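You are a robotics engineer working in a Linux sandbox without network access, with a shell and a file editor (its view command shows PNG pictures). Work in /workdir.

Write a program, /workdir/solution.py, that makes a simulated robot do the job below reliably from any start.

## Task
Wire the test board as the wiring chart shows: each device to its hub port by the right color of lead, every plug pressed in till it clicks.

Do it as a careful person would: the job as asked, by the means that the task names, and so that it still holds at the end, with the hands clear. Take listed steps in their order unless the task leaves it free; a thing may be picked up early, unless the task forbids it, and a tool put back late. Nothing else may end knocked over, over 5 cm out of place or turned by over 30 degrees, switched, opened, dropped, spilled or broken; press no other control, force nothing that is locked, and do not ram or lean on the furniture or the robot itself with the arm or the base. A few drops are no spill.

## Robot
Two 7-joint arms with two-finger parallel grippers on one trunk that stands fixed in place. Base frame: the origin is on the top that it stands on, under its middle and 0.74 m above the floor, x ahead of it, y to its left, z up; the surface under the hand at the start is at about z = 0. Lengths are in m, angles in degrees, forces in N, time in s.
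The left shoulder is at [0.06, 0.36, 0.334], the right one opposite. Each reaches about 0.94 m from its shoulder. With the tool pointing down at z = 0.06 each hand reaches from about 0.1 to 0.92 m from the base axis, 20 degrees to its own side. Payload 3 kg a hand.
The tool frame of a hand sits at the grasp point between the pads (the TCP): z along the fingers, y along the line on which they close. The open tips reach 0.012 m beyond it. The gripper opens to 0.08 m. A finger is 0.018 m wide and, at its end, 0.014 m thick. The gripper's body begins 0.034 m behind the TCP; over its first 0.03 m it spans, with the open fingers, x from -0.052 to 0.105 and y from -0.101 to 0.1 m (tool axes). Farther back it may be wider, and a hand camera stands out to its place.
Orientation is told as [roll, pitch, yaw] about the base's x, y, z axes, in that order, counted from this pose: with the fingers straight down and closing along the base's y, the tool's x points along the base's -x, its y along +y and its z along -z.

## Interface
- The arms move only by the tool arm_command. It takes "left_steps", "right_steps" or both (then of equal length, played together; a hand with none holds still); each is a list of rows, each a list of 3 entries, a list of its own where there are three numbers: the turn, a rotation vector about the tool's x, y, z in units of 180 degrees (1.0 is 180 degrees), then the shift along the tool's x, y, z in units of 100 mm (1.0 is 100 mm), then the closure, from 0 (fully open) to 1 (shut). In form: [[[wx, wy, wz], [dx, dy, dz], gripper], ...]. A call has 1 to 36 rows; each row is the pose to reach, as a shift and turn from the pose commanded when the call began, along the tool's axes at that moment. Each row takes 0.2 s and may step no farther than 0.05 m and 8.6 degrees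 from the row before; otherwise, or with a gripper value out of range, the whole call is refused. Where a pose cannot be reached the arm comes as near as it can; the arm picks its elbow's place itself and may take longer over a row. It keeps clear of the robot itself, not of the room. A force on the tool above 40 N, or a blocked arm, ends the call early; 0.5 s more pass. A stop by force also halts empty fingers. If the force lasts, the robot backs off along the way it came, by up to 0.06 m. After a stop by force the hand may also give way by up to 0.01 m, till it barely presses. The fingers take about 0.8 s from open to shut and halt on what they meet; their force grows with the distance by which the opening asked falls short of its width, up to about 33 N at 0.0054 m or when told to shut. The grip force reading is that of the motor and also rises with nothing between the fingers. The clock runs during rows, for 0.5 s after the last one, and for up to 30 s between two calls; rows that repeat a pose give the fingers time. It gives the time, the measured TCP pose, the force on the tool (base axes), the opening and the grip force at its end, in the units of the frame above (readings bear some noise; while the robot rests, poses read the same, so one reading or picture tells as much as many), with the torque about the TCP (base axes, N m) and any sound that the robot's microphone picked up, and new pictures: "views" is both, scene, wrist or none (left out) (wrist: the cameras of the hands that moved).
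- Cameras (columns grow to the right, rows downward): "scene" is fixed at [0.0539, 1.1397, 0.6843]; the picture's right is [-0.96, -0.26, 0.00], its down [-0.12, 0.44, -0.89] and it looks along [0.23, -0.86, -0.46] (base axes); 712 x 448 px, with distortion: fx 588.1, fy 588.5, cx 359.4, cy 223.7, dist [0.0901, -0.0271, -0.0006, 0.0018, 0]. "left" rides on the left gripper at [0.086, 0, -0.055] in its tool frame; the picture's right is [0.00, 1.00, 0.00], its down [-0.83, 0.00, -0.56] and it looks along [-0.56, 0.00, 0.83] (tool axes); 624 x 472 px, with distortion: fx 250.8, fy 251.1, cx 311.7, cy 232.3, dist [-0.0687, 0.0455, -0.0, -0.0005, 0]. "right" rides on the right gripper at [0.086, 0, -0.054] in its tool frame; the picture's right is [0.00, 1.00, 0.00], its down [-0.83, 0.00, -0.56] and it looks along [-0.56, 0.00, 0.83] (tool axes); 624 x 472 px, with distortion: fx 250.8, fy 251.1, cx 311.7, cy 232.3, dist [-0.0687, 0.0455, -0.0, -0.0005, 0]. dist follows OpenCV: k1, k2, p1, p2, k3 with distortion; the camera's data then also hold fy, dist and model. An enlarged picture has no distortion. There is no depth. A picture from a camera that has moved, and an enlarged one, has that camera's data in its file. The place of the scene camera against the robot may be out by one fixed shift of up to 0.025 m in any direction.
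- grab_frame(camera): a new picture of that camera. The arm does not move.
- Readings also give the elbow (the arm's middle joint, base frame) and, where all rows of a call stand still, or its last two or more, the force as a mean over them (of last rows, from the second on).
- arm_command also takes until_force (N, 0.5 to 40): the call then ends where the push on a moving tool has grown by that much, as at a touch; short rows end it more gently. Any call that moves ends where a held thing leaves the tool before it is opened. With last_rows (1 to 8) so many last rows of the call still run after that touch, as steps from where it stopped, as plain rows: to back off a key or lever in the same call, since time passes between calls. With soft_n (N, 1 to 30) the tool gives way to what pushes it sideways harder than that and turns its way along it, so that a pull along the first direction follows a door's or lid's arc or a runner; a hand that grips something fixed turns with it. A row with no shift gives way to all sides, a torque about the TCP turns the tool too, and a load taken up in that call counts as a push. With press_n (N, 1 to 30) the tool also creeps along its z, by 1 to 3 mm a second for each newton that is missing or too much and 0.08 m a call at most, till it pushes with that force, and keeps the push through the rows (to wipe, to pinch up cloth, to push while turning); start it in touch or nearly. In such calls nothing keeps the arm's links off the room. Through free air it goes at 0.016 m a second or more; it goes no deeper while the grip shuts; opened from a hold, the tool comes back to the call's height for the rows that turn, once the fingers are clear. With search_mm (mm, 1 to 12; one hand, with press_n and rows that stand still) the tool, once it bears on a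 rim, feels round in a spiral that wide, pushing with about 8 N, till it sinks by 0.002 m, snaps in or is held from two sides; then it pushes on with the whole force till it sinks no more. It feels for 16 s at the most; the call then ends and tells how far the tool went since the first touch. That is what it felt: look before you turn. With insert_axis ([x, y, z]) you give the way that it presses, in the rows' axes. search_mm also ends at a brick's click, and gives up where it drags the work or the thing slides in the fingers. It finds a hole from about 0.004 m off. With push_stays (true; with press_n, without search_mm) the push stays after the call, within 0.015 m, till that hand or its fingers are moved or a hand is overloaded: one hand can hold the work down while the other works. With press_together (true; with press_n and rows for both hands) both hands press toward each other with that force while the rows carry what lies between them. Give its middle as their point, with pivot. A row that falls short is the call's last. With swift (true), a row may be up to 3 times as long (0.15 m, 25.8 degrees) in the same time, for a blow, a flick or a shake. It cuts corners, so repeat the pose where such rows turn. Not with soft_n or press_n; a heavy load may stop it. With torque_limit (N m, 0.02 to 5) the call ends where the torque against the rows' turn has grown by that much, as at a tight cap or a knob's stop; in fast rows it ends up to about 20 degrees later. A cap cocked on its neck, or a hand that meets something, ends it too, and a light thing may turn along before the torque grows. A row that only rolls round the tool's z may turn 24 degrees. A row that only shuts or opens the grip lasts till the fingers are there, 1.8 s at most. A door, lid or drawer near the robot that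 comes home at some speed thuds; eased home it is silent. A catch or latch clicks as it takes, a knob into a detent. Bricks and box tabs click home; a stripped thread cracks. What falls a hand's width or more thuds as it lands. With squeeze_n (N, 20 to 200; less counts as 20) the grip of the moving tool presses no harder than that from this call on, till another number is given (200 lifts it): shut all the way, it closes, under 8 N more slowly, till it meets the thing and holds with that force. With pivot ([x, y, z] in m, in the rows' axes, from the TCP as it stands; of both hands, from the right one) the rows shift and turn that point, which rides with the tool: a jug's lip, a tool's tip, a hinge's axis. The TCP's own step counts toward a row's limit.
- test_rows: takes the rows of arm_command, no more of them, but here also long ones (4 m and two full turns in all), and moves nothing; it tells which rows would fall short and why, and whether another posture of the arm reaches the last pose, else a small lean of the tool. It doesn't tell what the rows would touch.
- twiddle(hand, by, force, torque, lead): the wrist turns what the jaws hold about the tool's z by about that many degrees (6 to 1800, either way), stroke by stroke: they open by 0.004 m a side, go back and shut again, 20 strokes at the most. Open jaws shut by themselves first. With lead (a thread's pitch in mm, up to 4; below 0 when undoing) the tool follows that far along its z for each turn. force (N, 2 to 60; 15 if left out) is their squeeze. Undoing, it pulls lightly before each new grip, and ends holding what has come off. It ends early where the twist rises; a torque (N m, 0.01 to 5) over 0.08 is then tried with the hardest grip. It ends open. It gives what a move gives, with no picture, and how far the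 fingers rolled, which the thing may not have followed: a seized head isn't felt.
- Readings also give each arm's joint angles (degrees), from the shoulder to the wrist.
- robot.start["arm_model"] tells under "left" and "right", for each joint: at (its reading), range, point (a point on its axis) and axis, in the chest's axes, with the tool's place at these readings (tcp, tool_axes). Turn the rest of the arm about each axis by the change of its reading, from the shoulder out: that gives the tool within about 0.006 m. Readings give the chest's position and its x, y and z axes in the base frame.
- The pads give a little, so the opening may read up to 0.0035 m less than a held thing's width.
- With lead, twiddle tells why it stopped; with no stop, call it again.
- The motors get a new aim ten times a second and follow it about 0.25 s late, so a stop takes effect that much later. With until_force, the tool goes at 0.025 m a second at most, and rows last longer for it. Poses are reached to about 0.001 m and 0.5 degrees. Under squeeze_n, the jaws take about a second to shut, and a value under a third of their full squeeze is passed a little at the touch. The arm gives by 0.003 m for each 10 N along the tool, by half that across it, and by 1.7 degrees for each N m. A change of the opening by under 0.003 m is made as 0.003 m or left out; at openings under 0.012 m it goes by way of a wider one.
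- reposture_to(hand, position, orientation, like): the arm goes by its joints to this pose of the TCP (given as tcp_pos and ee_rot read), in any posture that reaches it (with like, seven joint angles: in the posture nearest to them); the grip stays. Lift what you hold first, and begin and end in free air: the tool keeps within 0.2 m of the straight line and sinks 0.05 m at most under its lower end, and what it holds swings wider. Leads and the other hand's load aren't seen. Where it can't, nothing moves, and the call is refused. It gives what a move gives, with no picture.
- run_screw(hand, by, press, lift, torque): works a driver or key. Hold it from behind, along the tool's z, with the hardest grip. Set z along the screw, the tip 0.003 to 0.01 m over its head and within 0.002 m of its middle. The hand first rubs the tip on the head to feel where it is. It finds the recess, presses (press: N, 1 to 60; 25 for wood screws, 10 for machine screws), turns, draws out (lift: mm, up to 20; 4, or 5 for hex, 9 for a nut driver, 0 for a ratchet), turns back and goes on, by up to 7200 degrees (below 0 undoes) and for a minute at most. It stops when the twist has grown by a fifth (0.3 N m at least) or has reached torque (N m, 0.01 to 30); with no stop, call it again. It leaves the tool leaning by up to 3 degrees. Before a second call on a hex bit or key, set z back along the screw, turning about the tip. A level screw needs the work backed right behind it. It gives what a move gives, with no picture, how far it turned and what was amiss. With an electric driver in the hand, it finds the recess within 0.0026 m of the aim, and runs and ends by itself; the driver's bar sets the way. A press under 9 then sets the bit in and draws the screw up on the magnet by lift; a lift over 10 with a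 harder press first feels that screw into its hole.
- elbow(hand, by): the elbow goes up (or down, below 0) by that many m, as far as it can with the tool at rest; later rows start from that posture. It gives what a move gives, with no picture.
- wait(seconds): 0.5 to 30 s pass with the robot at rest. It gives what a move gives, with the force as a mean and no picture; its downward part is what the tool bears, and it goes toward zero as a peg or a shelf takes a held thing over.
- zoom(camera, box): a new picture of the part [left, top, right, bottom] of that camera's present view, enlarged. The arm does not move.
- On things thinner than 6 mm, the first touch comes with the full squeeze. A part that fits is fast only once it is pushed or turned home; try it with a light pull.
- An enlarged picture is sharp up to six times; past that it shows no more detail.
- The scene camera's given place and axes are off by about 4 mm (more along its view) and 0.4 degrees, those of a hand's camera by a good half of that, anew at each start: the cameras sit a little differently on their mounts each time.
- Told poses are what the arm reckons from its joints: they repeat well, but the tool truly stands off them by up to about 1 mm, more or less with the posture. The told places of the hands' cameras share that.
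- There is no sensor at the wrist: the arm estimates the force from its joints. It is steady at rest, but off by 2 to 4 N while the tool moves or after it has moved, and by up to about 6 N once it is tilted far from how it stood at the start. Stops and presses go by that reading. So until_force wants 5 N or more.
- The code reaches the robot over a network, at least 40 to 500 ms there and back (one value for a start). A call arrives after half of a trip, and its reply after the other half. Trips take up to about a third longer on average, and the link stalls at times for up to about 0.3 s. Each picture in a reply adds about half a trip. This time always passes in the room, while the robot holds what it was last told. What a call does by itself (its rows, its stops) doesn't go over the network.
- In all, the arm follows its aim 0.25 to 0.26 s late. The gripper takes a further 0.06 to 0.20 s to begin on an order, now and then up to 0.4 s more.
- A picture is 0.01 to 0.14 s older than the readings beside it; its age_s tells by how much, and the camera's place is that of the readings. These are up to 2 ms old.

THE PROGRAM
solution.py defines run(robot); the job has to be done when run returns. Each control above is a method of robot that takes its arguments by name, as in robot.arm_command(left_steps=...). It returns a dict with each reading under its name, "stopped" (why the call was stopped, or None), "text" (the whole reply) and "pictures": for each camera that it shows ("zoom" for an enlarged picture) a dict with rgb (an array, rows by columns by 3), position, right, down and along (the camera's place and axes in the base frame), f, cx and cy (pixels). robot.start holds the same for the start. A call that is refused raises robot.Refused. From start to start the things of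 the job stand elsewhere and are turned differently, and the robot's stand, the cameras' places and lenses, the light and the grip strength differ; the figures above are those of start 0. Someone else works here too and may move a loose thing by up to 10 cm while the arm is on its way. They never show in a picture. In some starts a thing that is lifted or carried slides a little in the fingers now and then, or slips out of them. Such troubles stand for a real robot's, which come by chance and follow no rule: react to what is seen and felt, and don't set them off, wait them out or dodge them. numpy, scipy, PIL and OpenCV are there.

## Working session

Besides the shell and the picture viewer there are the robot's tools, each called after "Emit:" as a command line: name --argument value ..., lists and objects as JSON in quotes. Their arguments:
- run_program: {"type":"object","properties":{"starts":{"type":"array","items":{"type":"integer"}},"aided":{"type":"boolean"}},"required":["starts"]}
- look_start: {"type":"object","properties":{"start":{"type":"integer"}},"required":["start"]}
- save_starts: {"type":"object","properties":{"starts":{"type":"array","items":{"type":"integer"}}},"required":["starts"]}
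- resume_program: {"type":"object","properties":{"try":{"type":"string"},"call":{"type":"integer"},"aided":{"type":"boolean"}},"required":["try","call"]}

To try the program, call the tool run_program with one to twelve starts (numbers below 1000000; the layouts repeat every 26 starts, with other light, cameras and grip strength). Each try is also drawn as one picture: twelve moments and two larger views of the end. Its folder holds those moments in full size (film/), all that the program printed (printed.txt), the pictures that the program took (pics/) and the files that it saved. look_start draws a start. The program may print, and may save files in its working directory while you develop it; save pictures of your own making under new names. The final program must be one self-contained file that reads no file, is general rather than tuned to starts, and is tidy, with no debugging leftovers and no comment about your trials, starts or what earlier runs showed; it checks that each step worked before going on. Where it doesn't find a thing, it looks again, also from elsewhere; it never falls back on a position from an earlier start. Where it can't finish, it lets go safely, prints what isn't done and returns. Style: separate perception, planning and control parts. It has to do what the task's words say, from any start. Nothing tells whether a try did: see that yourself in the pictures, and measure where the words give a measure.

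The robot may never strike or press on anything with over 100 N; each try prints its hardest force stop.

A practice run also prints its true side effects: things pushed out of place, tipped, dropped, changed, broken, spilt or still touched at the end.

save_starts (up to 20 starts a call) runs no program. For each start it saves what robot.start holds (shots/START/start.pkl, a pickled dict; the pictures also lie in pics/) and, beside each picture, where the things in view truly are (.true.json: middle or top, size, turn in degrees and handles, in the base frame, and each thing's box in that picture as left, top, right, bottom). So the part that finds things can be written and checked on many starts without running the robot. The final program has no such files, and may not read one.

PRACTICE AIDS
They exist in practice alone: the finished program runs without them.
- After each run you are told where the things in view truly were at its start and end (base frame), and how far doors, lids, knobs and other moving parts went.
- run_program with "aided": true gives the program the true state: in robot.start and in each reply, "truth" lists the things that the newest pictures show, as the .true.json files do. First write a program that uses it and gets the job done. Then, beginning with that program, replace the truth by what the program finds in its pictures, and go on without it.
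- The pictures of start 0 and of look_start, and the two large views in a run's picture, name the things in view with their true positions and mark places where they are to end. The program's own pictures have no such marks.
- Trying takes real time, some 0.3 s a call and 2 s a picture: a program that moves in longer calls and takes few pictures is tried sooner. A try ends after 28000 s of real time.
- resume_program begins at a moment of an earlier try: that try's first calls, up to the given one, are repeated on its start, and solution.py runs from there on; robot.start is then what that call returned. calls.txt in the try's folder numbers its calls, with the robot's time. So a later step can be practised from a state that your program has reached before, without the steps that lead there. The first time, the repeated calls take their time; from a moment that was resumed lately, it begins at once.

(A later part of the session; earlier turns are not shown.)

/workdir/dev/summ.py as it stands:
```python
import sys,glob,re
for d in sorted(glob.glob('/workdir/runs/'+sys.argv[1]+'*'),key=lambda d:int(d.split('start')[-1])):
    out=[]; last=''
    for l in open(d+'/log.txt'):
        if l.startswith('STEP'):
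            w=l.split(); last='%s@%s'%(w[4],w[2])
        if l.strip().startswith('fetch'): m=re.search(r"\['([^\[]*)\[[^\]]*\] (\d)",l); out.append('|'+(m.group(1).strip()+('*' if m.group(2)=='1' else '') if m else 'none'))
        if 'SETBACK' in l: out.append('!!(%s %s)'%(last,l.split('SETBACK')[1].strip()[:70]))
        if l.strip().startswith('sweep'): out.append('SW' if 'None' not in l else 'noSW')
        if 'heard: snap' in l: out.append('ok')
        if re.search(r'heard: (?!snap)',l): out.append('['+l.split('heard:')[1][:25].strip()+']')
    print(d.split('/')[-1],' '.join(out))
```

Emit:
run_program --starts '[23,3,8,9,10,11,22,25]' --aided true

```text
start 23: the program ran to its end; ended at 1541 s after 844 calls; force stops 1, the hardest at 40 N; side effects: none; picture: runs/035_start23/film.png
truly, at the start (base frame, m): red lead middle [0.328, 0.32, 0.004]; red plug middle [0.314, 0.221, 0.008], turned -174.0 degrees; red plug middle [0.363, 0.226, 0.008], turned -174.0 degrees; yellow lead middle [0.198, -0.461, 0.004]; yellow plug middle [0.172, -0.365, 0.008], turned 1.0 degrees; yellow plug middle [0.221, -0.364, 0.008], turned -179.0 degrees; blue lead middle [0.451, -0.463, 0.004]; blue plug middle [0.452, -0.363, 0.008], turned 164.0 degrees; blue plug middle [0.501, -0.376, 0.008], turned -15.0 degrees; green plug middle [0.176, 0.092, 0.008], turned 36.0 degrees; purple lead middle [0.446, 0.277, 0.004]; purple plug middle [0.471, 0.18, 0.008], turned 29.0 degrees; purple plug middle [0.515, 0.205, 0.008], turned -151.0 degrees; parts carton middle [0.687, 0.45, 0.032], turned -85.0 degrees; parts bin middle [0.675, 0.45, 0.038], turned -87.0 degrees; wiring chart middle [0.57, -0.096, 0.133], turned -80.0 degrees
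truly, at the end (base frame, m): red lead middle [0.344, -0.091, 0.06]; red plug middle [0.424, -0.095, 0.008], turned -163.0 degrees; red plug middle [0.261, -0.053, 0.05], turned -31.0 degrees; yellow lead middle [0.294, -0.064, 0.062]; yellow plug middle [0.332, -0.02, 0.05], turned -110.0 degrees; yellow plug middle [0.26, -0.117, 0.05], turned 121.0 degrees; blue lead middle [0.287, -0.064, 0.057]; blue plug middle [0.333, -0.1, 0.05], turned 136.0 degrees; blue plug middle [0.261, -0.021, 0.05], turned 44.0 degrees; green lead middle [0.29, -0.148, 0.08]; green plug middle [0.332, -0.18, 0.05], turned 91.0 degrees; green plug middle [0.26, -0.18, 0.05], turned -47.0 degrees; purple lead middle [0.249, -0.217, 0.049]; purple plug middle [0.29, -0.183, 0.022], turned -164.0 degrees; purple plug middle [0.26, -0.149, 0.051], turned -82.0 degrees
Setback: the green plug is not where the right hand can pick it up
Setback: the red plug slipped out of the right hand
Setback: the purple plug slipped out of the right hand
Setback: no plug can be picked up
Setback: no plug can be picked up
Setback: no plug can be picked up
Setback: no plug can be picked up
Setback: no plug can be picked up
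Setback: no plug can be picked up
Setback: no plug can be picked up
Setback: no plug can be picked up
Setback: no plug can be picked up
Setback: no plug can be picked up
Stopped: end
Not done: red lead from device 1 to port 2.
Done: yellow lead from device 2 to port 4.
Done: green lead from device 4 to port 6.
Done: blue lead from device 3 to port 1.
Not done: purple lead from device 5 to port 5.
calls 842 pics 141 cpu 218 seated 8

start 3: the program ran to its end; ended at 1959 s after 1071 calls; force stops 0; side effects: none; picture: runs/035_start3/film.png
truly, at the start (base frame, m): red lead middle [0.478, 0.196, 0.005]; red plug middle [0.446, 0.104, 0.008], turned -11.0 degrees; red plug middle [0.495, 0.095, 0.008], turned 169.0 degrees; yellow lead middle [0.274, -0.477, 0.004]; yellow plug middle [0.215, -0.397, 0.008], turned 22.0 degrees; yellow plug middle [0.262, -0.378, 0.008], turned -159.0 degrees; blue lead middle [0.463, -0.451, 0.004]; blue plug middle [0.392, -0.38, 0.008], turned -151.0 degrees; blue plug middle [0.436, -0.354, 0.008], turned 31.0 degrees; green lead middle [0.149, 0.145, 0.004]; green plug middle [0.138, 0.046, 0.008], turned -172.0 degrees; green plug middle [0.187, 0.053, 0.008], turned 8.0 degrees; purple lead middle [0.433, 0.283, 0.004]; purple plug middle [0.409, 0.186, 0.008], turned 1.0 degrees; purple plug middle [0.46, 0.187, 0.008], turned -179.0 degrees; wiring chart middle [0.591, -0.218, 0.133], turned -84.0 degrees
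truly, at the end (base frame, m): red lead middle [0.294, -0.134, 0.081]; red plug middle [0.37, -0.138, 0.032], turned -167.0 degrees; red plug middle [0.26, -0.053, 0.051], turned -73.0 degrees; yellow lead middle [0.277, -0.052, 0.087]; yellow plug middle [0.332, -0.02, 0.05], turned -89.0 degrees; yellow plug middle [0.26, -0.117, 0.05], turned 121.0 degrees; blue lead middle [0.314, -0.066, 0.064]; blue plug middle [0.332, -0.1, 0.05], turned -141.0 degrees; blue plug middle [0.26, -0.02, 0.051], turned 122.0 degrees; green lead middle [0.312, -0.16, 0.072]; green plug middle [0.332, -0.18, 0.05], turned -126.0 degrees; green plug middle [0.26, -0.179, 0.05], turned -58.0 degrees; purple lead middle [0.307, -0.21, 0.074]; purple plug middle [0.261, -0.148, 0.05], turned -92.0 degrees; purple plug middle [0.332, -0.26, 0.05], turned -121.0 degrees
Setback: the green plug is not where the right hand can pick it up
Setback: the green plug is not where the right hand can pick it up
Setback: the green plug is not where the right hand can pick it up
Setback: the green plug is not where the left hand can pick it up
Setback: the purple plug slipped out of the right hand
Setback: the red plug slipped out of the right hand
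Setback: no plug can be picked up
Setback: no plug can be picked up
Setback: no plug can be picked up
Setback: no plug can be picked up
Setback: no plug can be picked up
Setback: no plug can be picked up
Setback: no plug can be picked up
Setback: no plug can be picked up
Setback: no plug can be picked up
Setback: no plug can be picked up
Stopped: end
Not done: red lead from device 1 to port 2.
Done: yellow lead from device 2 to port 4.
Done: green lead from device 4 to port 6.
Done: blue lead from device 3 to port 1.
Done: purple lead from device 5 to port 5.
calls 1071 pics 180 cpu 286 seated 9

start 8: the program ran to its end; ended at 1993 s after 1224 calls; force stops 0; side effects: none; picture: runs/035_start8/film.png
truly, at the start (base frame, m): red lead middle [0.362, 0.384, 0.004]; red plug middle [0.347, 0.285, 0.008], turned -175.0 degrees; red plug middle [0.397, 0.29, 0.008], turned 6.0 degrees; yellow lead middle [0.322, -0.376, 0.004]; yellow plug middle [0.262, -0.296, 0.008], turned 22.0 degrees; yellow plug middle [0.309, -0.277, 0.008], turned -158.0 degrees; blue lead middle [0.446, -0.399, 0.004]; blue plug middle [0.413, -0.304, 0.008], turned -176.0 degrees; blue plug middle [0.463, -0.3, 0.008], turned 5.0 degrees; green lead middle [0.264, 0.354, 0.004]; green plug middle [0.253, 0.255, 0.008], turned -172.0 degrees; green plug middle [0.303, 0.262, 0.008], turned 8.0 degrees; purple lead middle [0.432, 0.373, 0.004]; purple plug middle [0.451, 0.274, 0.008], turned 26.0 degrees; purple plug middle [0.496, 0.296, 0.008], turned -154.0 degrees; wiring chart middle [0.557, -0.017, 0.133], turned -92.0 degrees
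truly, at the end (base frame, m): red lead middle [0.329, 0.093, 0.087]; red plug middle [0.26, 0.049, 0.05], turned 158.0 degrees; red plug middle [0.332, 0.161, 0.05], turned 15.0 degrees; yellow lead middle [0.274, 0.038, 0.074]; yellow plug middle [0.187, 0.074, 0.019], turned 52.0 degrees; yellow plug middle [0.26, -0.015, 0.05], turned -117.0 degrees; blue lead middle [0.301, 0.044, 0.069]; blue plug middle [0.332, 0.0, 0.05], turned -146.0 degrees; blue plug middle [0.26, 0.081, 0.05], turned -126.0 degrees; green lead middle [0.29, -0.054, 0.063]; green plug middle [0.331, -0.08, 0.05], turned 72.0 degrees; green plug middle [0.261, -0.08, 0.05], turned -58.0 degrees; purple lead middle [0.29, -0.114, 0.071]; purple plug middle [0.26, -0.048, 0.05], turned -59.0 degrees; purple plug middle [0.333, -0.16, 0.05], turned 60.0 degrees
Setback: the blue plug slipped out of the left hand
Setback: the yellow plug slipped out of the left hand
Setback: no plug can be picked up
Setback: the yellow plug is not where the right hand can pick it up
Setback: the yellow plug is not where the right hand can pick it up
Setback: the yellow plug is not where the left hand can pick it up
Setback: the yellow plug could not be made out well enough
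Setback: the yellow plug is not where the left hand can pick it up
Setback: the yellow plug is not where the right hand can pick it up
Setback: the yellow plug could not be made out well enough
Setback: the yellow plug could not be made out well enough
Setback: the yellow plug is not where the right hand can pick it up
Stopped: end
Done: red lead from device 1 to port 2.
Not done: yellow lead from device 2 to port 4.
Done: green lead from device 4 to port 6.
Done: blue lead from device 3 to port 1.
Done: purple lead from device 5 to port 5.
calls 1223 pics 214 cpu 252 seated 9

start 9: the program ran to its end; ended at 1962 s after 993 calls; force stops 0; side effects: none; picture: runs/035_start9/film.png
truly, at the start (base frame, m): red lead middle [0.375, 0.364, 0.004]; red plug middle [0.339, 0.271, 0.008], turned 173.0 degrees; red plug middle [0.389, 0.265, 0.008], turned 173.0 degrees; yellow lead middle [0.261, -0.382, 0.004]; yellow plug middle [0.196, -0.306, 0.008], turned 26.0 degrees; yellow plug middle [0.241, -0.284, 0.008], turned -154.0 degrees; blue lead middle [0.488, -0.39, 0.004]; blue plug middle [0.427, -0.312, 0.008], turned -157.0 degrees; blue plug middle [0.472, -0.291, 0.008], turned 24.0 degrees; green lead middle [0.237, 0.326, 0.004]; green plug middle [0.159, 0.263, 0.008], turned 143.0 degrees; green plug middle [0.199, 0.233, 0.008], turned -36.0 degrees; purple lead middle [0.443, 0.347, 0.004]; purple plug middle [0.429, 0.248, 0.008], turned 7.0 degrees; purple plug middle [0.479, 0.254, 0.008], turned -174.0 degrees; wiring chart middle [0.628, 0.096, 0.133], turned -95.0 degrees
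truly, at the end (base frame, m): red lead middle [0.275, 0.123, 0.075]; red plug middle [0.332, 0.161, 0.05], turned 13.0 degrees; red plug middle [0.26, 0.048, 0.05], turned 14.0 degrees; yellow lead middle [0.277, 0.068, 0.075]; yellow plug middle [0.26, -0.015, 0.05], turned -15.0 degrees; yellow plug middle [0.332, 0.081, 0.05], turned -140.0 degrees; blue lead middle [0.275, 0.019, 0.065]; blue plug middle [0.261, 0.08, 0.05], turned -119.0 degrees; blue plug middle [0.332, 0.0, 0.05], turned 33.0 degrees; green lead middle [0.301, -0.05, 0.086]; green plug middle [0.331, -0.08, 0.05], turned 79.0 degrees; green plug middle [0.26, -0.08, 0.05], turned -62.0 degrees; purple lead middle [0.333, -0.097, 0.072]; purple plug middle [0.332, -0.16, 0.05], turned -30.0 degrees; purple plug middle [0.26, -0.048, 0.051], turned 74.0 degrees
Setback: the purple plug slipped out of the right hand
Setback: the yellow plug slipped out of the left hand
Setback: the right hand fell short of its aim: stopped in row 6 (right hand): the force on the tool changed by as much as was asked; the commanded pose now lies on the row's line, as far along as the tool got
Setback: the left hand fell short of its aim: stopped in row 5 (left hand): the force on the tool changed by as much as was asked; the commanded pose now lies on the row's line, as far along as the tool got
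Setback: the left hand fell short of its aim: stopped in row 4 (left hand): the force on the tool changed by as much as was asked; the commanded pose now lies on the row's line, as far along as the tool got
Setback: the right hand fell short of its aim: stopped in row 5 (right hand): the force on the tool changed by as much as was asked; the commanded pose now lies on the row's line, as far along as the tool got
Setback: the left hand took hold of more than the red plug
Stopped: end
Done: red lead from device 1 to port 2.
Done: yellow lead from device 2 to port 4.
Done: green lead from device 4 to port 6.
Done: blue lead from device 3 to port 1.
Done: purple lead from device 5 to port 5.
calls 993 pics 167 cpu 260 seated 10

start 10: the program ran to its end; ended at 1478 s after 748 calls; force stops 0; side effects: none; picture: runs/035_start10/film.png
truly, at the start (base frame, m): red lead middle [0.368, 0.408, 0.005]; red plug middle [0.336, 0.311, 0.008], turned 179.0 degrees; red plug middle [0.385, 0.311, 0.008], turned 0.0 degrees; yellow lead middle [0.239, -0.41, 0.004]; yellow plug middle [0.264, -0.314, 0.008], turned -29.0 degrees; yellow plug middle [0.307, -0.338, 0.008], turned 151.0 degrees; blue lead middle [0.415, -0.379, 0.004]; blue plug middle [0.422, -0.279, 0.008], turned 160.0 degrees; blue plug middle [0.47, -0.295, 0.008], turned -18.0 degrees; green lead middle [0.21, 0.371, 0.004]; green plug middle [0.156, 0.287, 0.008], turned 162.0 degrees; green plug middle [0.204, 0.272, 0.008], turned -18.0 degrees; purple lead middle [0.434, 0.373, 0.007]; purple plug middle [0.441, 0.274, 0.007], turned 17.0 degrees; purple plug middle [0.488, 0.288, 0.007], turned 19.0 degrees; wiring chart middle [0.592, 0.017, 0.133], turned -93.0 degrees
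truly, at the end (base frame, m): red lead middle [0.332, 0.104, 0.09]; red plug middle [0.261, 0.049, 0.05], turned 23.0 degrees; red plug middle [0.332, 0.16, 0.05], turned -176.0 degrees; yellow lead middle [0.341, 0.032, 0.085]; yellow plug middle [0.261, -0.016, 0.05], turned -56.0 degrees; yellow plug middle [0.332, 0.08, 0.05], turned -147.0 degrees; blue lead middle [0.293, 0.017, 0.057]; blue plug middle [0.26, 0.08, 0.05], turned -120.0 degrees; blue plug middle [0.333, 0.0, 0.05], turned 31.0 degrees; green lead middle [0.316, -0.108, 0.071]; green plug middle [0.341, -0.074, 0.041], turned -63.0 degrees; green plug middle [0.26, -0.08, 0.05], turned -71.0 degrees; purple lead middle [0.335, -0.081, 0.082]; purple plug middle [0.332, -0.16, 0.05], turned -59.0 degrees; purple plug middle [0.26, -0.048, 0.05], turned 88.0 degrees
Setback: the purple plug slipped out of the right hand
Setback: the green plug slipped out of the right hand
Stopped: end
Done: red lead from device 1 to port 2.
Done: yellow lead from device 2 to port 4.
Done: green lead from device 4 to port 6.
Done: blue lead from device 3 to port 1.
Done: purple lead from device 5 to port 5.
calls 748 pics 126 cpu 212 seated 10

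start 11: the program ran to its end; ended at 1997 s after 1059 calls; force stops 0; side effects: none; picture: runs/035_start11/film.png
truly, at the start (base frame, m): red lead middle [0.346, 0.251, 0.004]; red plug middle [0.334, 0.152, 0.008], turned -173.0 degrees; red plug middle [0.383, 0.158, 0.008], turned -173.0 degrees; yellow lead middle [0.231, -0.447, 0.004]; yellow plug middle [0.219, -0.348, 0.008], turned -7.0 degrees; yellow plug middle [0.269, -0.355, 0.008], turned 173.0 degrees; blue lead middle [0.345, -0.445, 0.004]; blue plug middle [0.318, -0.349, 0.008], turned 180.0 degrees; blue plug middle [0.369, -0.348, 0.008], turned 1.0 degrees; green lead middle [0.182, 0.22, 0.004]; green plug middle [0.12, 0.142, 0.008], turned 156.0 degrees; green plug middle [0.166, 0.121, 0.008], turned -24.0 degrees; purple lead middle [0.512, 0.272, 0.004]; purple plug middle [0.491, 0.174, 0.008], turned 2.0 degrees; purple plug middle [0.541, 0.176, 0.008], turned -178.0 degrees; parts carton middle [0.687, -0.53, 0.032], turned -90.0 degrees
truly, at the end (base frame, m): red lead middle [0.312, -0.011, 0.066]; red plug middle [0.26, -0.053, 0.05], turned -43.0 degrees; red plug middle [0.332, 0.059, 0.05], turned -43.0 degrees; yellow lead middle [0.256, -0.049, 0.109]; yellow plug middle [0.26, -0.116, 0.05], turned 107.0 degrees; yellow plug middle [0.331, -0.02, 0.05], turned -176.0 degrees; blue lead middle [0.297, -0.064, 0.067]; blue plug middle [0.332, -0.099, 0.05], turned 91.0 degrees; blue plug middle [0.26, -0.019, 0.05], turned -121.0 degrees; green lead middle [0.304, -0.167, 0.063]; green plug middle [0.332, -0.18, 0.05], turned -165.0 degrees; green plug middle [0.26, -0.18, 0.05], turned -58.0 degrees; purple lead middle [0.319, -0.215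, 0.075]; purple plug middle [0.331, -0.259, 0.05], turned -120.0 degrees; purple plug middle [0.296, -0.215, 0.023], turned -111.0 degrees
Setback: there is no room to lay the green plug down
Setback: the purple plug slipped out of the right hand
Setback: the right hand fell short of its aim: stopped in row 2 (right hand): the force on the tool changed by as much as was asked; the commanded pose now lies on the row's line, as far along as the tool got
Setback: the right hand fell short of its aim: stopped in row 2 (right hand): the force on the tool changed by as much as was asked; the commanded pose now lies on the row's line, as far along as the tool got
Setback: the purple plug is not where the left hand can pick it up
Setback: the purple plug is not where the right hand can pick it up
Setback: the blue plug slipped out of the left hand
Setback: the yellow plug has slid in the left hand
Setback: a purple plug is no longer in its hole
Setback: no plug can be picked up
Setback: no plug can be picked up
Setback: the purple plug is not where the left hand can pick it up
Setback: no plug can be picked up
Setback: no plug can be picked up
Setback: the purple plug is not where the left hand can pick it up
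Setback: the purple plug is not where the left hand can pick it up
Setback: no plug can be picked up
Stopped: end
Done: red lead from device 1 to port 2.
Done: yellow lead from device 2 to port 4.
Done: green lead from device 4 to port 6.
Done: blue lead from device 3 to port 1.
Not done: purple lead from device 5 to port 5.
calls 1059 pics 184 cpu 256 seated 9

start 22: the program ran to its end; ended at 1747 s after 948 calls; force stops 0; side effects: none; picture: runs/035_start22/film.png
truly, at the start (base frame, m): red lead middle [0.351, 0.39, 0.004]; red plug middle [0.336, 0.291, 0.008], turned -175.0 degrees; red plug middle [0.386, 0.296, 0.008], turned -175.0 degrees; yellow lead middle [0.272, -0.366, 0.004]; yellow plug middle [0.236, -0.273, 0.008], turned 7.0 degrees; yellow plug middle [0.286, -0.267, 0.008], turned -174.0 degrees; blue lead middle [0.402, -0.38, 0.004]; blue plug middle [0.391, -0.28, 0.008], turned 171.0 degrees; blue plug middle [0.441, -0.287, 0.008], turned -8.0 degrees; green lead middle [0.223, 0.346, 0.004]; green plug middle [0.153, 0.275, 0.008], turned 150.0 degrees; green plug middle [0.196, 0.25, 0.008], turned -30.0 degrees; purple lead middle [0.476, 0.365, 0.004]; purple plug middle [0.427, 0.278, 0.008], turned -15.0 degrees; purple plug middle [0.475, 0.265, 0.008], turned 165.0 degrees; parts carton middle [0.687, -0.43, 0.032], turned -90.0 degrees
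truly, at the end (base frame, m): red lead middle [0.326, 0.104, 0.075]; red plug middle [0.261, 0.048, 0.051], turned -76.0 degrees; red plug middle [0.333, 0.16, 0.05], turned 14.0 degrees; yellow lead middle [0.332, 0.034, 0.102]; yellow plug middle [0.26, -0.016, 0.05], turned -3.0 degrees; yellow plug middle [0.332, 0.08, 0.05], turned -148.0 degrees; blue lead middle [0.276, 0.019, 0.066]; blue plug middle [0.26, 0.08, 0.05], turned -122.0 degrees; blue plug middle [0.333, 0.0, 0.05], turned 30.0 degrees; green lead middle [0.307, -0.06, 0.083]; green plug middle [0.331, -0.08, 0.051], turned 79.0 degrees; green plug middle [0.26, -0.08, 0.05], turned -72.0 degrees; purple lead middle [0.311, -0.073, 0.087]; purple plug middle [0.332, -0.159, 0.05], turned -28.0 degrees; purple plug middle [0.261, -0.049, 0.05], turned 165.0 degrees
Setback: the yellow plug slipped out of the left hand
Setback: the right hand fell short of its aim: stopped in row 5 (right hand): the force on the tool changed by as much as was asked; the commanded pose now lies on the row's line, as far along as the tool got
Setback: the right hand missed the purple plug
Setback: the purple plug cannot be made out in the right hand
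Setback: the purple plug cannot be made out in the right hand
Setback: the red plug slipped out of the left hand
Stopped: end
Done: red lead from device 1 to port 2.
Done: yellow lead from device 2 to port 4.
Done: green lead from device 4 to port 6.
Done: blue lead from device 3 to port 1.
Done: purple lead from device 5 to port 5.
calls 947 pics 167 cpu 259 seated 10

start 25: the program ran to its end; ended at 2313 s after 1131 calls; force stops 0; side effects: none; picture: runs/035_start25/film.png
truly, at the start (base frame, m): red lead middle [0.367, 0.25, 0.004]; red plug middle [0.324, 0.16, 0.008], turned 169.0 degrees; red plug middle [0.373, 0.15, 0.008], turned 169.0 degrees; yellow lead middle [0.335, -0.494, 0.004]; yellow plug middle [0.265, -0.423, 0.008], turned 30.0 degrees; yellow plug middle [0.309, -0.398, 0.008], turned -150.0 degrees; blue lead middle [0.408, -0.47, 0.004]; blue plug middle [0.374, -0.376, 0.008], turned -176.0 degrees; blue plug middle [0.424, -0.371, 0.008], turned 6.0 degrees; green plug middle [0.149, 0.098, 0.008], turned 39.0 degrees; purple lead middle [0.5, 0.304, 0.004]; purple plug middle [0.44, 0.224, 0.008], turned -23.0 degrees; purple plug middle [0.486, 0.205, 0.008], turned 157.0 degrees; parts carton middle [0.687, 0.45, 0.032], turned -85.0 degrees; parts bin middle [0.675, 0.45, 0.038], turned -87.0 degrees; wiring chart middle [0.592, -0.105, 0.133], turned -80.0 degrees
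truly, at the end (base frame, m): red lead middle [0.343, -0.078, 0.064]; red plug middle [0.261, -0.052, 0.05], turned -18.0 degrees; red plug middle [0.319, -0.141, 0.03], turned 86.0 degrees; yellow lead middle [0.312, -0.081, 0.088]; yellow plug middle [0.331, -0.021, 0.05], turned -58.0 degrees; yellow plug middle [0.26, -0.116, 0.05], turned 136.0 degrees; blue lead middle [0.407, -0.131, 0.043]; blue plug middle [0.386, -0.206, 0.042], turned -96.0 degrees; blue plug middle [0.333, -0.101, 0.05], turned 150.0 degrees; green lead middle [0.301, -0.219, 0.071]; green plug middle [0.332, -0.18, 0.05], turned 134.0 degrees; green plug middle [0.26, -0.181, 0.05], turned -74.0 degrees; purple lead middle [0.293, -0.208, 0.064]; purple plug middle [0.26, -0.148, 0.05], turned -41.0 degrees; purple plug middle [0.332, -0.26, 0.05], turned 120.0 degrees
Setback: there is no room to lay the purple plug down
Setback: the red plug slipped out of the right hand
Setback: the green plug is not where the right hand can pick it up
Setback: the green plug is not where the right hand can pick it up
Setback: the green plug is not where the right hand can pick it up
Setback: the green plug is not where the left hand can pick it up
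Setback: the green plug is not where the right hand can pick it up
Setback: the blue plug slipped out of the right hand
Setback: the right arm did not get through: None
Setback: no plug can be picked up
Setback: no plug can be picked up
Setback: no plug can be picked up
Setback: no plug can be picked up
Setback: no plug can be picked up
Setback: no plug can be picked up
Setback: no plug can be picked up
Setback: the blue plug is not where the left hand can pick it up
Setback: no plug can be picked up
Setback: no plug can be picked up
Stopped: end
Not done: red lead from device 1 to port 2.
Done: yellow lead from device 2 to port 4.
Done: green lead from device 4 to port 6.
Not done: blue lead from device 3 to port 1.
Done: purple lead from device 5 to port 5.
calls 1128 pics 190 cpu 272 seated 8
```

```bash
cd /workdir; python3 dev/summ.py 035 | cut -c1-900 | sed 's/no plug can be picked up/NP/g; s/is not where the/NW/g; s/hand can pick it up//g; s/ plug//g'; awk '/green plug slipped/{f=1} f' runs/035_start10/log.txt | grep -v " rep \|pic " | sed -n 1,70p | cut -c1-190 | tail -32
```

```text
035_start3 |3.5 green right ok |-17.9 green right !!(green@119 the green NW right ) |-14.6 green right !!(green@137 the green NW right ) |-13.1 green right !!(green@155 the green NW right ) |-12.3 green left !!(green@169 the green NW left ) |-10.2 green right ok |1.9 purple right ok [thud, thud] !!(purple@314 the purple slipped out of the right hand) |-11.6 purple left* |-18.4 purple right ok |5.4 blue right ok |-16.4 blue right ok |6.8 red right ok [thud] !!(red@621 the red slipped out of the right hand) |16.0 yellow right |9.2 yellow right SW ok |-14.6 yellow left |-12.3 yellow left |-11.6 yellow left |-12.2 yellow right |-11.6 yellow left ok |none !!(yellow@951 NP) |none !!(None@952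 no can be picked
035_start8 |0.6 green right ok |-10.4 green right* |-11.4 green right ok |2.6 blue left ok [thud] !!(blue@278 the blue slipped out of the left hand) |-17.1 blue right ok |3.5 purple right SW ok |-10.2 purple left* |-10.3 purple left* |-7.9 purple right ok |4.8 yellow left ok [thud] !!(yellow@629 the yellow slipped out of the left hand) |-14.5 yellow right* |7.4 red left ok |-17.4 red left SW ok |none !!(red@823 NP) |-4.6 yellow right* |-12.6 yellow right |-13.7 yellow right !!(yellow@904 the yellow NW right ) |-13.9 yellow right !!(yellow@928 the yellow NW right ) |-11.6 yellow left !!(yellow@946 the yellow NW left ) |-9.5 yellow right* !!(yellow@991 the yellow could not be made out well enough) |-8.3 yellow left !!(yellow@1043 the yellow 
035_start9 |2.6 blue left ok |-13.6 blue right ok |2.8 purple right ok [thud] !!(purple@244 the purple slipped out of the right hand) |-15.0 purple right SW ok |5.4 green right ok |-10.4 green right* |-16.8 green right SW ok |9.3 yellow left ok [thud] !!(yellow@559 the yellow slipped out of the left hand) |-8.0 yellow right !!(yellow@562 the right hand fell short of its aim: stopped in row 6 (right hand): t) |-5.3 yellow right* |-16.3 yellow left SW ok |10.6 red left !!(yellow@683 the left hand fell short of its aim: stopped in row 5 (left hand): the) |14.0 red left |11.0 red left !!(red@720 the left hand fell short of its aim: stopped in row 4 (left hand): the) |11.2 red right !!(red@741 the right hand fell short of its aim: stopped in row 5 (right hand): t) |11.3 red left !!(red@768 the left hand took hold of more than the red) |12.9 red right* ok |-15.9 red left SW ok !
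035_start10 |2.8 blue left ok |-13.4 blue right ok |3.0 purple right ok [thud] !!(purple@246 the purple slipped out of the right hand) |-14.9 purple left ok |4.7 yellow left ok |-12.7 yellow right SW ok |5.7 green right ok [thud] !!(green@518 the green slipped out of the right hand) |-14.5 green left SW ok [pop] |8.5 red right ok |-19.4 red left ok !!(red@728 end)
035_start11 |2.0 green right ok !!(green@124 there is no room to lay the green down) ok |1.5 purple right ok [thud] !!(purple@225 the purple slipped out of the right hand) |-24.3 purple right !!(purple@228 the right hand fell short of its aim: stopped in row 2 (right hand): t) |-21.3 purple right !!(purple@256 the right hand fell short of its aim: stopped in row 2 (right hand): t) |-15.8 purple left !!(purple@281 the purple NW left ) |5.3 red right ok |-16.0 red right ok |-24.5 purple right !!(red@460 the purple NW right ) |6.5 blue left ok [thud] !!(blue@566 the blue slipped out of the left hand) |-17.8 blue right ok |-17.4 purple right [pop] ok |10.7 yellow left ok |-10.9 yellow left !!(yellow@815 the yellow has slid in the left hand) |-13.6 yellow right SW ok |none !!(yellow@926 no can
035_start22 |2.7 blue left ok |-13.1 blue right ok |4.2 yellow left ok [thud] !!(yellow@259 the yellow slipped out of the left hand) |-8.1 yellow right* |-11.9 yellow right !!(yellow@298 the right hand fell short of its aim: stopped in row 5 (right hand): t) |-9.7 yellow right SW ok |4.4 purple right ok |-13.1 purple right !!(purple@467 the right hand missed the purple) |-15.4 purple right !!(purple@537 the purple cannot be made out in the right hand) !!(purple@547 the purple cannot be made out in the right hand) |-13.1 purple right SW ok |5.5 red left ok [thud] !!(red@700 the red slipped out of the left hand) |-18.5 red left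 SW ok |6.5 green right ok |-9.0 green right* |-16.6 green right ok !!(green@928 end)
035_start23 |1.6 green right ok |-9.8 green left* |-17.6 green right !!(green@151 the green NW right ) |-15.6 green right ok |4.7 red right ok [thud] !!(red@297 the red slipped out of the right hand) |6.2 blue right ok |-12.2 blue right ok |8.3 purple right ok [thud] !!(purple@517 the purple slipped out of the right hand) |16.0 yellow right |19.0 yellow right |10.0 yellow right ok |-11.8 yellow left ok |none !!(yellow@716 NP) |none !!(None@726 NP) |none !!(None@738 NP) |none !!(None@747 NP) |none !!(None@758 NP) |none !!(None@770 NP) |none !!(None@782 NP) |none !!(None@791 NP) |none !!(None@802 NP) |none !!(None@814 NP) !!(N
035_start25 |3.3 purple right ok !!(purple@120 there is no room to lay the purple down) ok |4.8 red right ok !!(red@223 the red slipped out of the right hand) |4.8 green right ok |-17.0 green right !!(green@333 the green NW right ) |-13.4 green right !!(green@351 the green NW right ) |-14.0 green right !!(green@369 the green NW right ) |-11.0 green left !!(green@383 the green NW left ) |-10.8 green right !!(green@399 the green NW right ) |-8.7 green left* |-12.0 green left* |-10.2 green left* |-9.4 green right ok |6.1 blue right ok [thud] !!(blue@708 the blue slipped out of the right hand) |15.7 yellow left* |9.5 yellow right !!(yellow@747 the right arm did not get through: None) |10.8 
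582 t1142 arm r [0.3338, -0.0794, 0.0587] [39, 12, 4, 156, -12, 12, -125] F [-2.7, -7.2, 15.8] gap 0.0139   heard: snap
    pressed -0.0004 [-2.7, -7.2, 15.8] snap
583 t1144 arm r [0.334, -0.079, 0.0599] [39, 12, 5, 157, -12, 11, -126] F [0.7, -1.4, 0.1] gap 0.0238   
584 t1146 arm r [0.3314, -0.0764, 0.1524] [38, -6, 9, 157, -2, 29, -132] F [0.7, -0.6, -2.7] gap 0.0238   heard: pop
STEP call 584 t1146 green {} {0: 'blue', 8: 'blue', 10: 'purple', 4: 'purple', 7: 'yellow', 3: 'yellow', 5: 'green', 9: 'green'}
    fetch ['8.5 red right [0.311 0.309] 0', '10.1 red right [0.339 0.272] 0', '10.5 red left [0.338 0.274] 0', '11.0 red right [0.331 0.308] 1']
585 t1150 arm r [0.3315, -0.0764, 0.1522] [38, -6, 9, 157, -2, 29, -132] F [0.9, -0.6, -2.7] gap 0.0356   
590 t1161 arm r [0.3124, 0.3061, 0.0578] [48, 53, 26, 84, -28, 49, 88] F [0.8, -1.0, -2.7] gap 0.0356   
    near red m0.70 tip [300.2 307.3   9.8] axis [-0.995  0.068 -0.071] err [-0.4  0.5  2.7] tilt 96/85.9
593 t1164 arm r [0.311, 0.3067, 0.0372] [49, 56, 25, 83, -28, 47, 88] F [-0.7, -0.6, -2.1] gap 0.0356   
594 t1166 arm r [0.3111, 0.3069, 0.0159] [50, 58, 24, 82, -29, 46, 88] F [0.1, -0.3, -1.0] gap 0.0356 {'until_force': 9}  
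595 t1168 arm r [0.3111, 0.3069, 0.016] [50, 58, 24, 82, -29, 46, 88] F [0.1, -0.3, -1.0] gap 0.0135   
596 t1169 arm r [0.3111, 0.3064, 0.0283] [50, 56, 25, 83, -28, 47, 88] F [-0.2, 0.2, -2.7] gap 0.0135   
597 t1171 arm r [0.3115, 0.3065, 0.0861] [48, 50, 26, 85, -26, 51, 87] F [-0.3, -0.8, -2.9] gap 0.0135   
    held right red m0.76 tip [12.3  0.5  4.1] axis [ 0.997  0.003 -0.074] err [-1.4 -0.1  1. ] tilt 96/94.4
STEP call 599 t1172 red {'right': (array([12.3,  0.5,  4.1]), array([ 1.  ,  0.  , -0.07]))} {0: 'blue', 8: 'blue', 10: 'purple', 4: 'purple', 7: 'yellow', 3: 'yellow', 5: 'green', 9: 'green
600 t1179 arm l [0.2727, 0.5883, 0.5696] [-44, -40, -2, 120, -1, 100, -44] F [1.0, -0.9, 1.1] gap 0.0742   
    hanging red m0.88 tip [ 10.1  -6.3 -23.7] axis [ 1.    -0.015 -0.002] err [0.9 0.4 1.4] tilt 3/0.8
    hanging red m0.88 tip [ 10.1  -6.3 -23.7] axis [ 1.    -0.014 -0.002] err [0.9 0.5 1.4] tilt 3/0.8
    hanging red m0.88 tip [ 10.1  -6.2 -23.7] axis [ 1.    -0.011 -0.002] err [0.9 0.5 1.4] tilt 3/0.7
613 t1216 arm l [0.4453, -0.0152, 0.4105] [20, 33, 5, 83, 60, 133, -126] F [2.1, -1.9, -0.7] gap 0.0742   
614 t1218 arm l [0.4452, -0.0152, 0.4104] [20, 33, 5, 83, 60, 133, -126] F [2.2, -2.0, -0.7] gap 0.0135   
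620 t1228 arm r [0.3, -0.0602, 0.2797] [49, -25, 2, 153, 1, 52, 36] F [-0.4, -1.8, -1.7] gap 0.0736   
621 t1230 arm r [0.2519, -0.0737, 0.3299] [51, -37, 5, 154, 3, 63, 38] F [-1.1, 0.0, -2.8] gap 0.0736   
STEP call 621 t1230 red {'left': (array([11.,  0.,  2.]), array([ 1., -0., -0.]))} {0: 'blue', 8: 'blue', 10: 'purple', 4: 'purple', 7: 'yellow', 3: 'yellow', 5: 'green', 9: 'green'}
622 t1233 arm r [0.2521, -0.0736, 0.3297] [51, -37, 5, 154, 3, 63, 38] F [-1.1, 0.1, -2.7] gap 0.0356   
    held left red m0.67 tip [11.8 -0.3 -3.2] axis [ 0.999 -0.002 -0.039] err [-0.4  1.1  0.5] tilt 47/47.0
634 t1256 arm r [0.3391, -0.1036, 0.5274] [16, -35, 2, 131, 48, 91, 81] F [-2.3, -2.7, 0.4] gap 0.0356   
635 t1259 arm r [0.3275, -0.0741, 0.4981] [18, -36, 5, 136, 51, 86, 80] F [0.0, -3.4, 1.4] gap 0.0356 {'until_force': 10}  
636 t1261 arm r [0.3271, -0.0738, 0.4985] [18, -36, 5, 136, 51, 86, 80] F [-2.6, -4.4, 1.2] gap 0.0139   
637 t1262 arm l [0.3201, -0.0602, 0.4799] [59, -32, -1, 146, 12, 22, -16] F [2.2, -1.7, -0.3] gap 0.0363   
638 t1264 arm l [0.296, -0.0088, 0.5357] [57, -44, 0, 146, 11, 34, -15] F [1.4, -1.8, 0.4] gap 0.0363   
```

```bash
cd /workdir; ls; wc -l src/*; cat src/a_head.py src/b_things.py
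```

```text
dev
pics
runs
shots
solution.py
src
start0
view
   103 src/a_head.py
   109 src/b_things.py
   513 src/c_perception.py
   204 src/d_planning.py
   477 src/e_planner.py
   704 src/f_control.py
  2110 total
"""Wire the test board as its wiring chart shows.

The plugs lie flat and the sockets face up.  So one hand picks a plug up by its nut, and the
other takes it over from behind and stands it upright.  The first hand then catches the lead's
other plug, which hangs below, and minds it while the upright one is pressed in till it clicks.
That second plug is handed over and pressed in the same way.

Lengths are in m, angles in degrees, all in the base frame unless said otherwise.
"""
from contextlib import suppress
from copy import copy
from dataclasses import dataclass, replace
from itertools import product

import cv2
import numpy as np
from scipy.optimize import least_squares, linear_sum_assignment
from scipy.spatial.transform import Rotation

HANDS = ("left", "right")
OTHER = {"left": "right", "right": "left"}
SIDEWAYS, UP = np.array([1.0, 0.0, 0.0]), np.array([0.0, 0.0, 1.0])
TOOL_DOWN = np.diag([-1.0, 1.0, -1.0])


class Trouble(Exception):
    """A step did not work out."""


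def unit(v):
    v = np.asarray(v, float)
    return v / np.maximum(np.linalg.norm(v, axis=-1, keepdims=True), 1e-12)


def flat(v):
    return np.asarray(v, float) * [1, 1, 0]


def heading(degrees):
    return np.array([np.cos(np.radians(degrees)), np.sin(np.radians(degrees)), 0.0])


def angle_between(a, b):
    return np.degrees(np.arccos(np.clip(np.sum(unit(a) * unit(b), axis=-1), -1, 1)))


def turn(axis, degrees):
    return Rotation.from_rotvec(unit(axis) * np.radians(degrees)).as_matrix()


def roll_pitch_yaw(rotation):
    """Turns about x, y and z that make up a rotation; sound also at a pitch of 90 degrees."""
    yaw = np.degrees(np.arctan2(rotation[1, 0], rotation[0, 0]))
    rest = turn(UP, -yaw) @ rotation
    roll, pitch = np.degrees([np.arctan2(-rest[1, 2], rest[1, 1]), np.arctan2(-rest[2, 0], rest[0, 0])])
    return [float(roll), float(pitch), float(yaw)]


def pose_of(rotation, position):
    pose = np.eye(4)
    pose[:3, :3], pose[:3, 3] = rotation, position
    return pose


def axes_from(z, x):
    """The rotation with this z axis whose x axis is as near to x as it can be."""
    z = unit(z)
    x = unit(np.asarray(x, float) - np.dot(x, z) * z)
    return np.column_stack([x, np.cross(z, x), z])


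def place(pose, points):
    return np.asarray(points, float) @ pose[:3, :3].T + pose[:3, 3]


def unplace(pose, points):
    return (np.asarray(points, float) - pose[:3, 3]) @ pose[:3, :3]


def shifted(pose, shift):
    return pose_of(pose[:3, :3], pose[:3, 3] + shift)


def backed_off(pose, distance):
    return shifted(pose, -distance * pose[:3, 2])


def pose_step(a, b):
    """Rotation vector (rad) and shift that lead from pose a to pose b, in a's axes."""
    return Rotation.from_matrix(a[:3, :3].T @ b[:3, :3]).as_rotvec(), unplace(a, b[:3, 3])


def box_grid(low, high, spacing):
    """Points that fill a box, its faces included."""
    ticks = [np.linspace(a, b, int(np.ceil((b - a) / spacing - 1e-6)) + 1) for a, b in zip(low, high)]
    return np.stack(np.meshgrid(*ticks, indexing="ij"), -1).reshape(-1, 3)


def balls(centres, radius):
    centres = np.reshape(centres, (-1, 3))
    return np.column_stack([centres, np.broadcast_to(radius, len(centres))])


# ======================================================================================
# The things of the job
# ======================================================================================

LEAD_HUES = {"red": 2, "yellow": 49, "green": 136, "blue": 221, "purple": 268}
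HUB_HUE, SENSOR_HUE = 30, 180
CABLE_RADIUS = 0.002
CABLE_LENGTH = 0.29

# A plug from its tip backward: (from, to, radius there, radius here, coloured).
PLUG_PARTS = (
    (0.0020, 0.0105, 0.0043, 0.0043, False),
    (0.0105, 0.0200, 0.0070, 0.0070, False),
    (0.0200, 0.0395, 0.0070, 0.0070, True),
    (0.0395, 0.0430, 0.0070, 0.0043, True),
    (0.0430, 0.0530, 0.0043, 0.0027, True),
    (0.0530, 0.0620, CABLE_RADIUS, CABLE_RADIUS, True),
)
PIN_LENGTH, BODY_MIDDLE, PLUG_LENGTH, PLUG_RADIUS = 0.0105, 0.031, 0.053, 0.0075


@dataclass
class Plug:
    tip: np.ndarray
    axis: np.ndarray  # from the cable toward the tip
    match: float = 0.0  # how well the pictures agree with this pose, 0 to 1

    def at(self, behind_tip):
        return self.tip - np.multiply.outer(behind_tip, self.axis)

    @property
    def middle(self):
        return self.at(BODY_MIDDLE)

    def placed(self, pose):
        return Plug(place(pose, self.tip), pose[:3, :3] @ self.axis, self.match)

    def seen_from(self, pose):
        return self.placed(np.linalg.inv(pose))

    def outline(self):
        corners = box_grid([-0.008, -0.008, -PLUG_LENGTH], [0.008, 0.008, 0.0], 1)
        return place(pose_of(axes_from(self.axis, np.roll(self.axis, 1) * [1, -1, 1] + 0.1), self.tip), corners)

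    def balls(self):
        return balls(self.at(np.array([0.005, 0.016, 0.026, 0.036, 0.048])), [0.005, 0.008, 0.008, 0.008, 0.005])


class Board:
    """Its frame lies on the hub's face amid the ports: x toward the devices, y toward port 1."""

    FACE_HEIGHT = 0.034
    HUB_SIZE = (0.046, 0.206)
    PORTS = np.array([[0.0, 0.032 * (2.5 - i), 0.0] for i in range(6)])
    SOCKETS = np.array([[0.072, 0.08 * (2 - i), 0.0] for i in range(5)])
    RING_RADII = (0.0095, 0.0065)
    PLATE = ((-0.041, -0.206, -0.034), (0.15, 0.206, -0.028))
    HUB = ((-0.032, -0.103, -0.028), (0.015, 0.103, 0.0))
    DEVICES = tuple(((0.041, y - 0.028, -0.028), (0.142, y + 0.028, 0.0)) for y in SOCKETS[:, 1])
    BLOCKS = (PLATE, HUB) + DEVICES
    KNOBS = tuple(((0.118 - r, y - r, 0.0), (0.118 + r, y + r, h)) for y, r, h in
                  zip(SOCKETS[:, 1], (0.019, 0.018, 0.011, 0.014, 0.018), (0.022, 0.038, 0.022, 0.030, 0.014)))

    def __init__(self, origin, yaw):
        self.yaw = yaw
        self.pose = pose_of(turn(UP, yaw), origin)
        self.holes = place(self.pose, np.vstack([self.PORTS, self.SOCKETS]))
        self.middle = place(self.pose, [0.04, 0.0, 0.0])

    def device_hole(self, device):
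        return len(self.PORTS) + device

    def holes_of(self, wire):
        return [wire.port, self.device_hole(wire.device)]

    def outlines(self, boxes):
        return [place(self.pose, list(product(*zip(low, high)))) for low, high in boxes]


class Chart:
    """Its frame lies on the table under its middle: x away from the reader, y to the left."""

    HALF_WIDTH, HALF_DEPTH, HEIGHT, LEAN = 0.21, 0.098, 0.265, 0.58
    BAR = ((-0.1425, 0.084), (0.1425, 0.122))
    PORT_DOTS = tuple((0.046 * (2.5 - i), 0.1127) for i in range(6))
    DEVICE_DOTS = tuple((0.0757 * (2 - i), 0.1973) for i in range(5))

    def __init__(self, x, y, yaw):
        self.pose = pose_of(turn(UP, yaw), [x, y, 0.0])

    def on_face(self, points):
        y, z = np.reshape(points, (-1, 2)).T
        return place(self.pose, np.column_stack([self.LEAN * z - 0.0985, y, z]))

    def outline(self):
        foot = place(self.pose, [[self.HALF_DEPTH, side * self.HALF_WIDTH, 0.0] for side in (-1, 1)])
        face = self.on_face(list(product((-self.HALF_WIDTH, self.HALF_WIDTH), (0.0, self.HEIGHT))))
        return np.vstack([face, foot])


@dataclass
class Wire:
    colour: str
    device: int
    port: int
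    effort: int = 0  # grows with each step spent on it, and faster with failed ones
    drags: int = 0  # how often its lead was drawn to a better place
```

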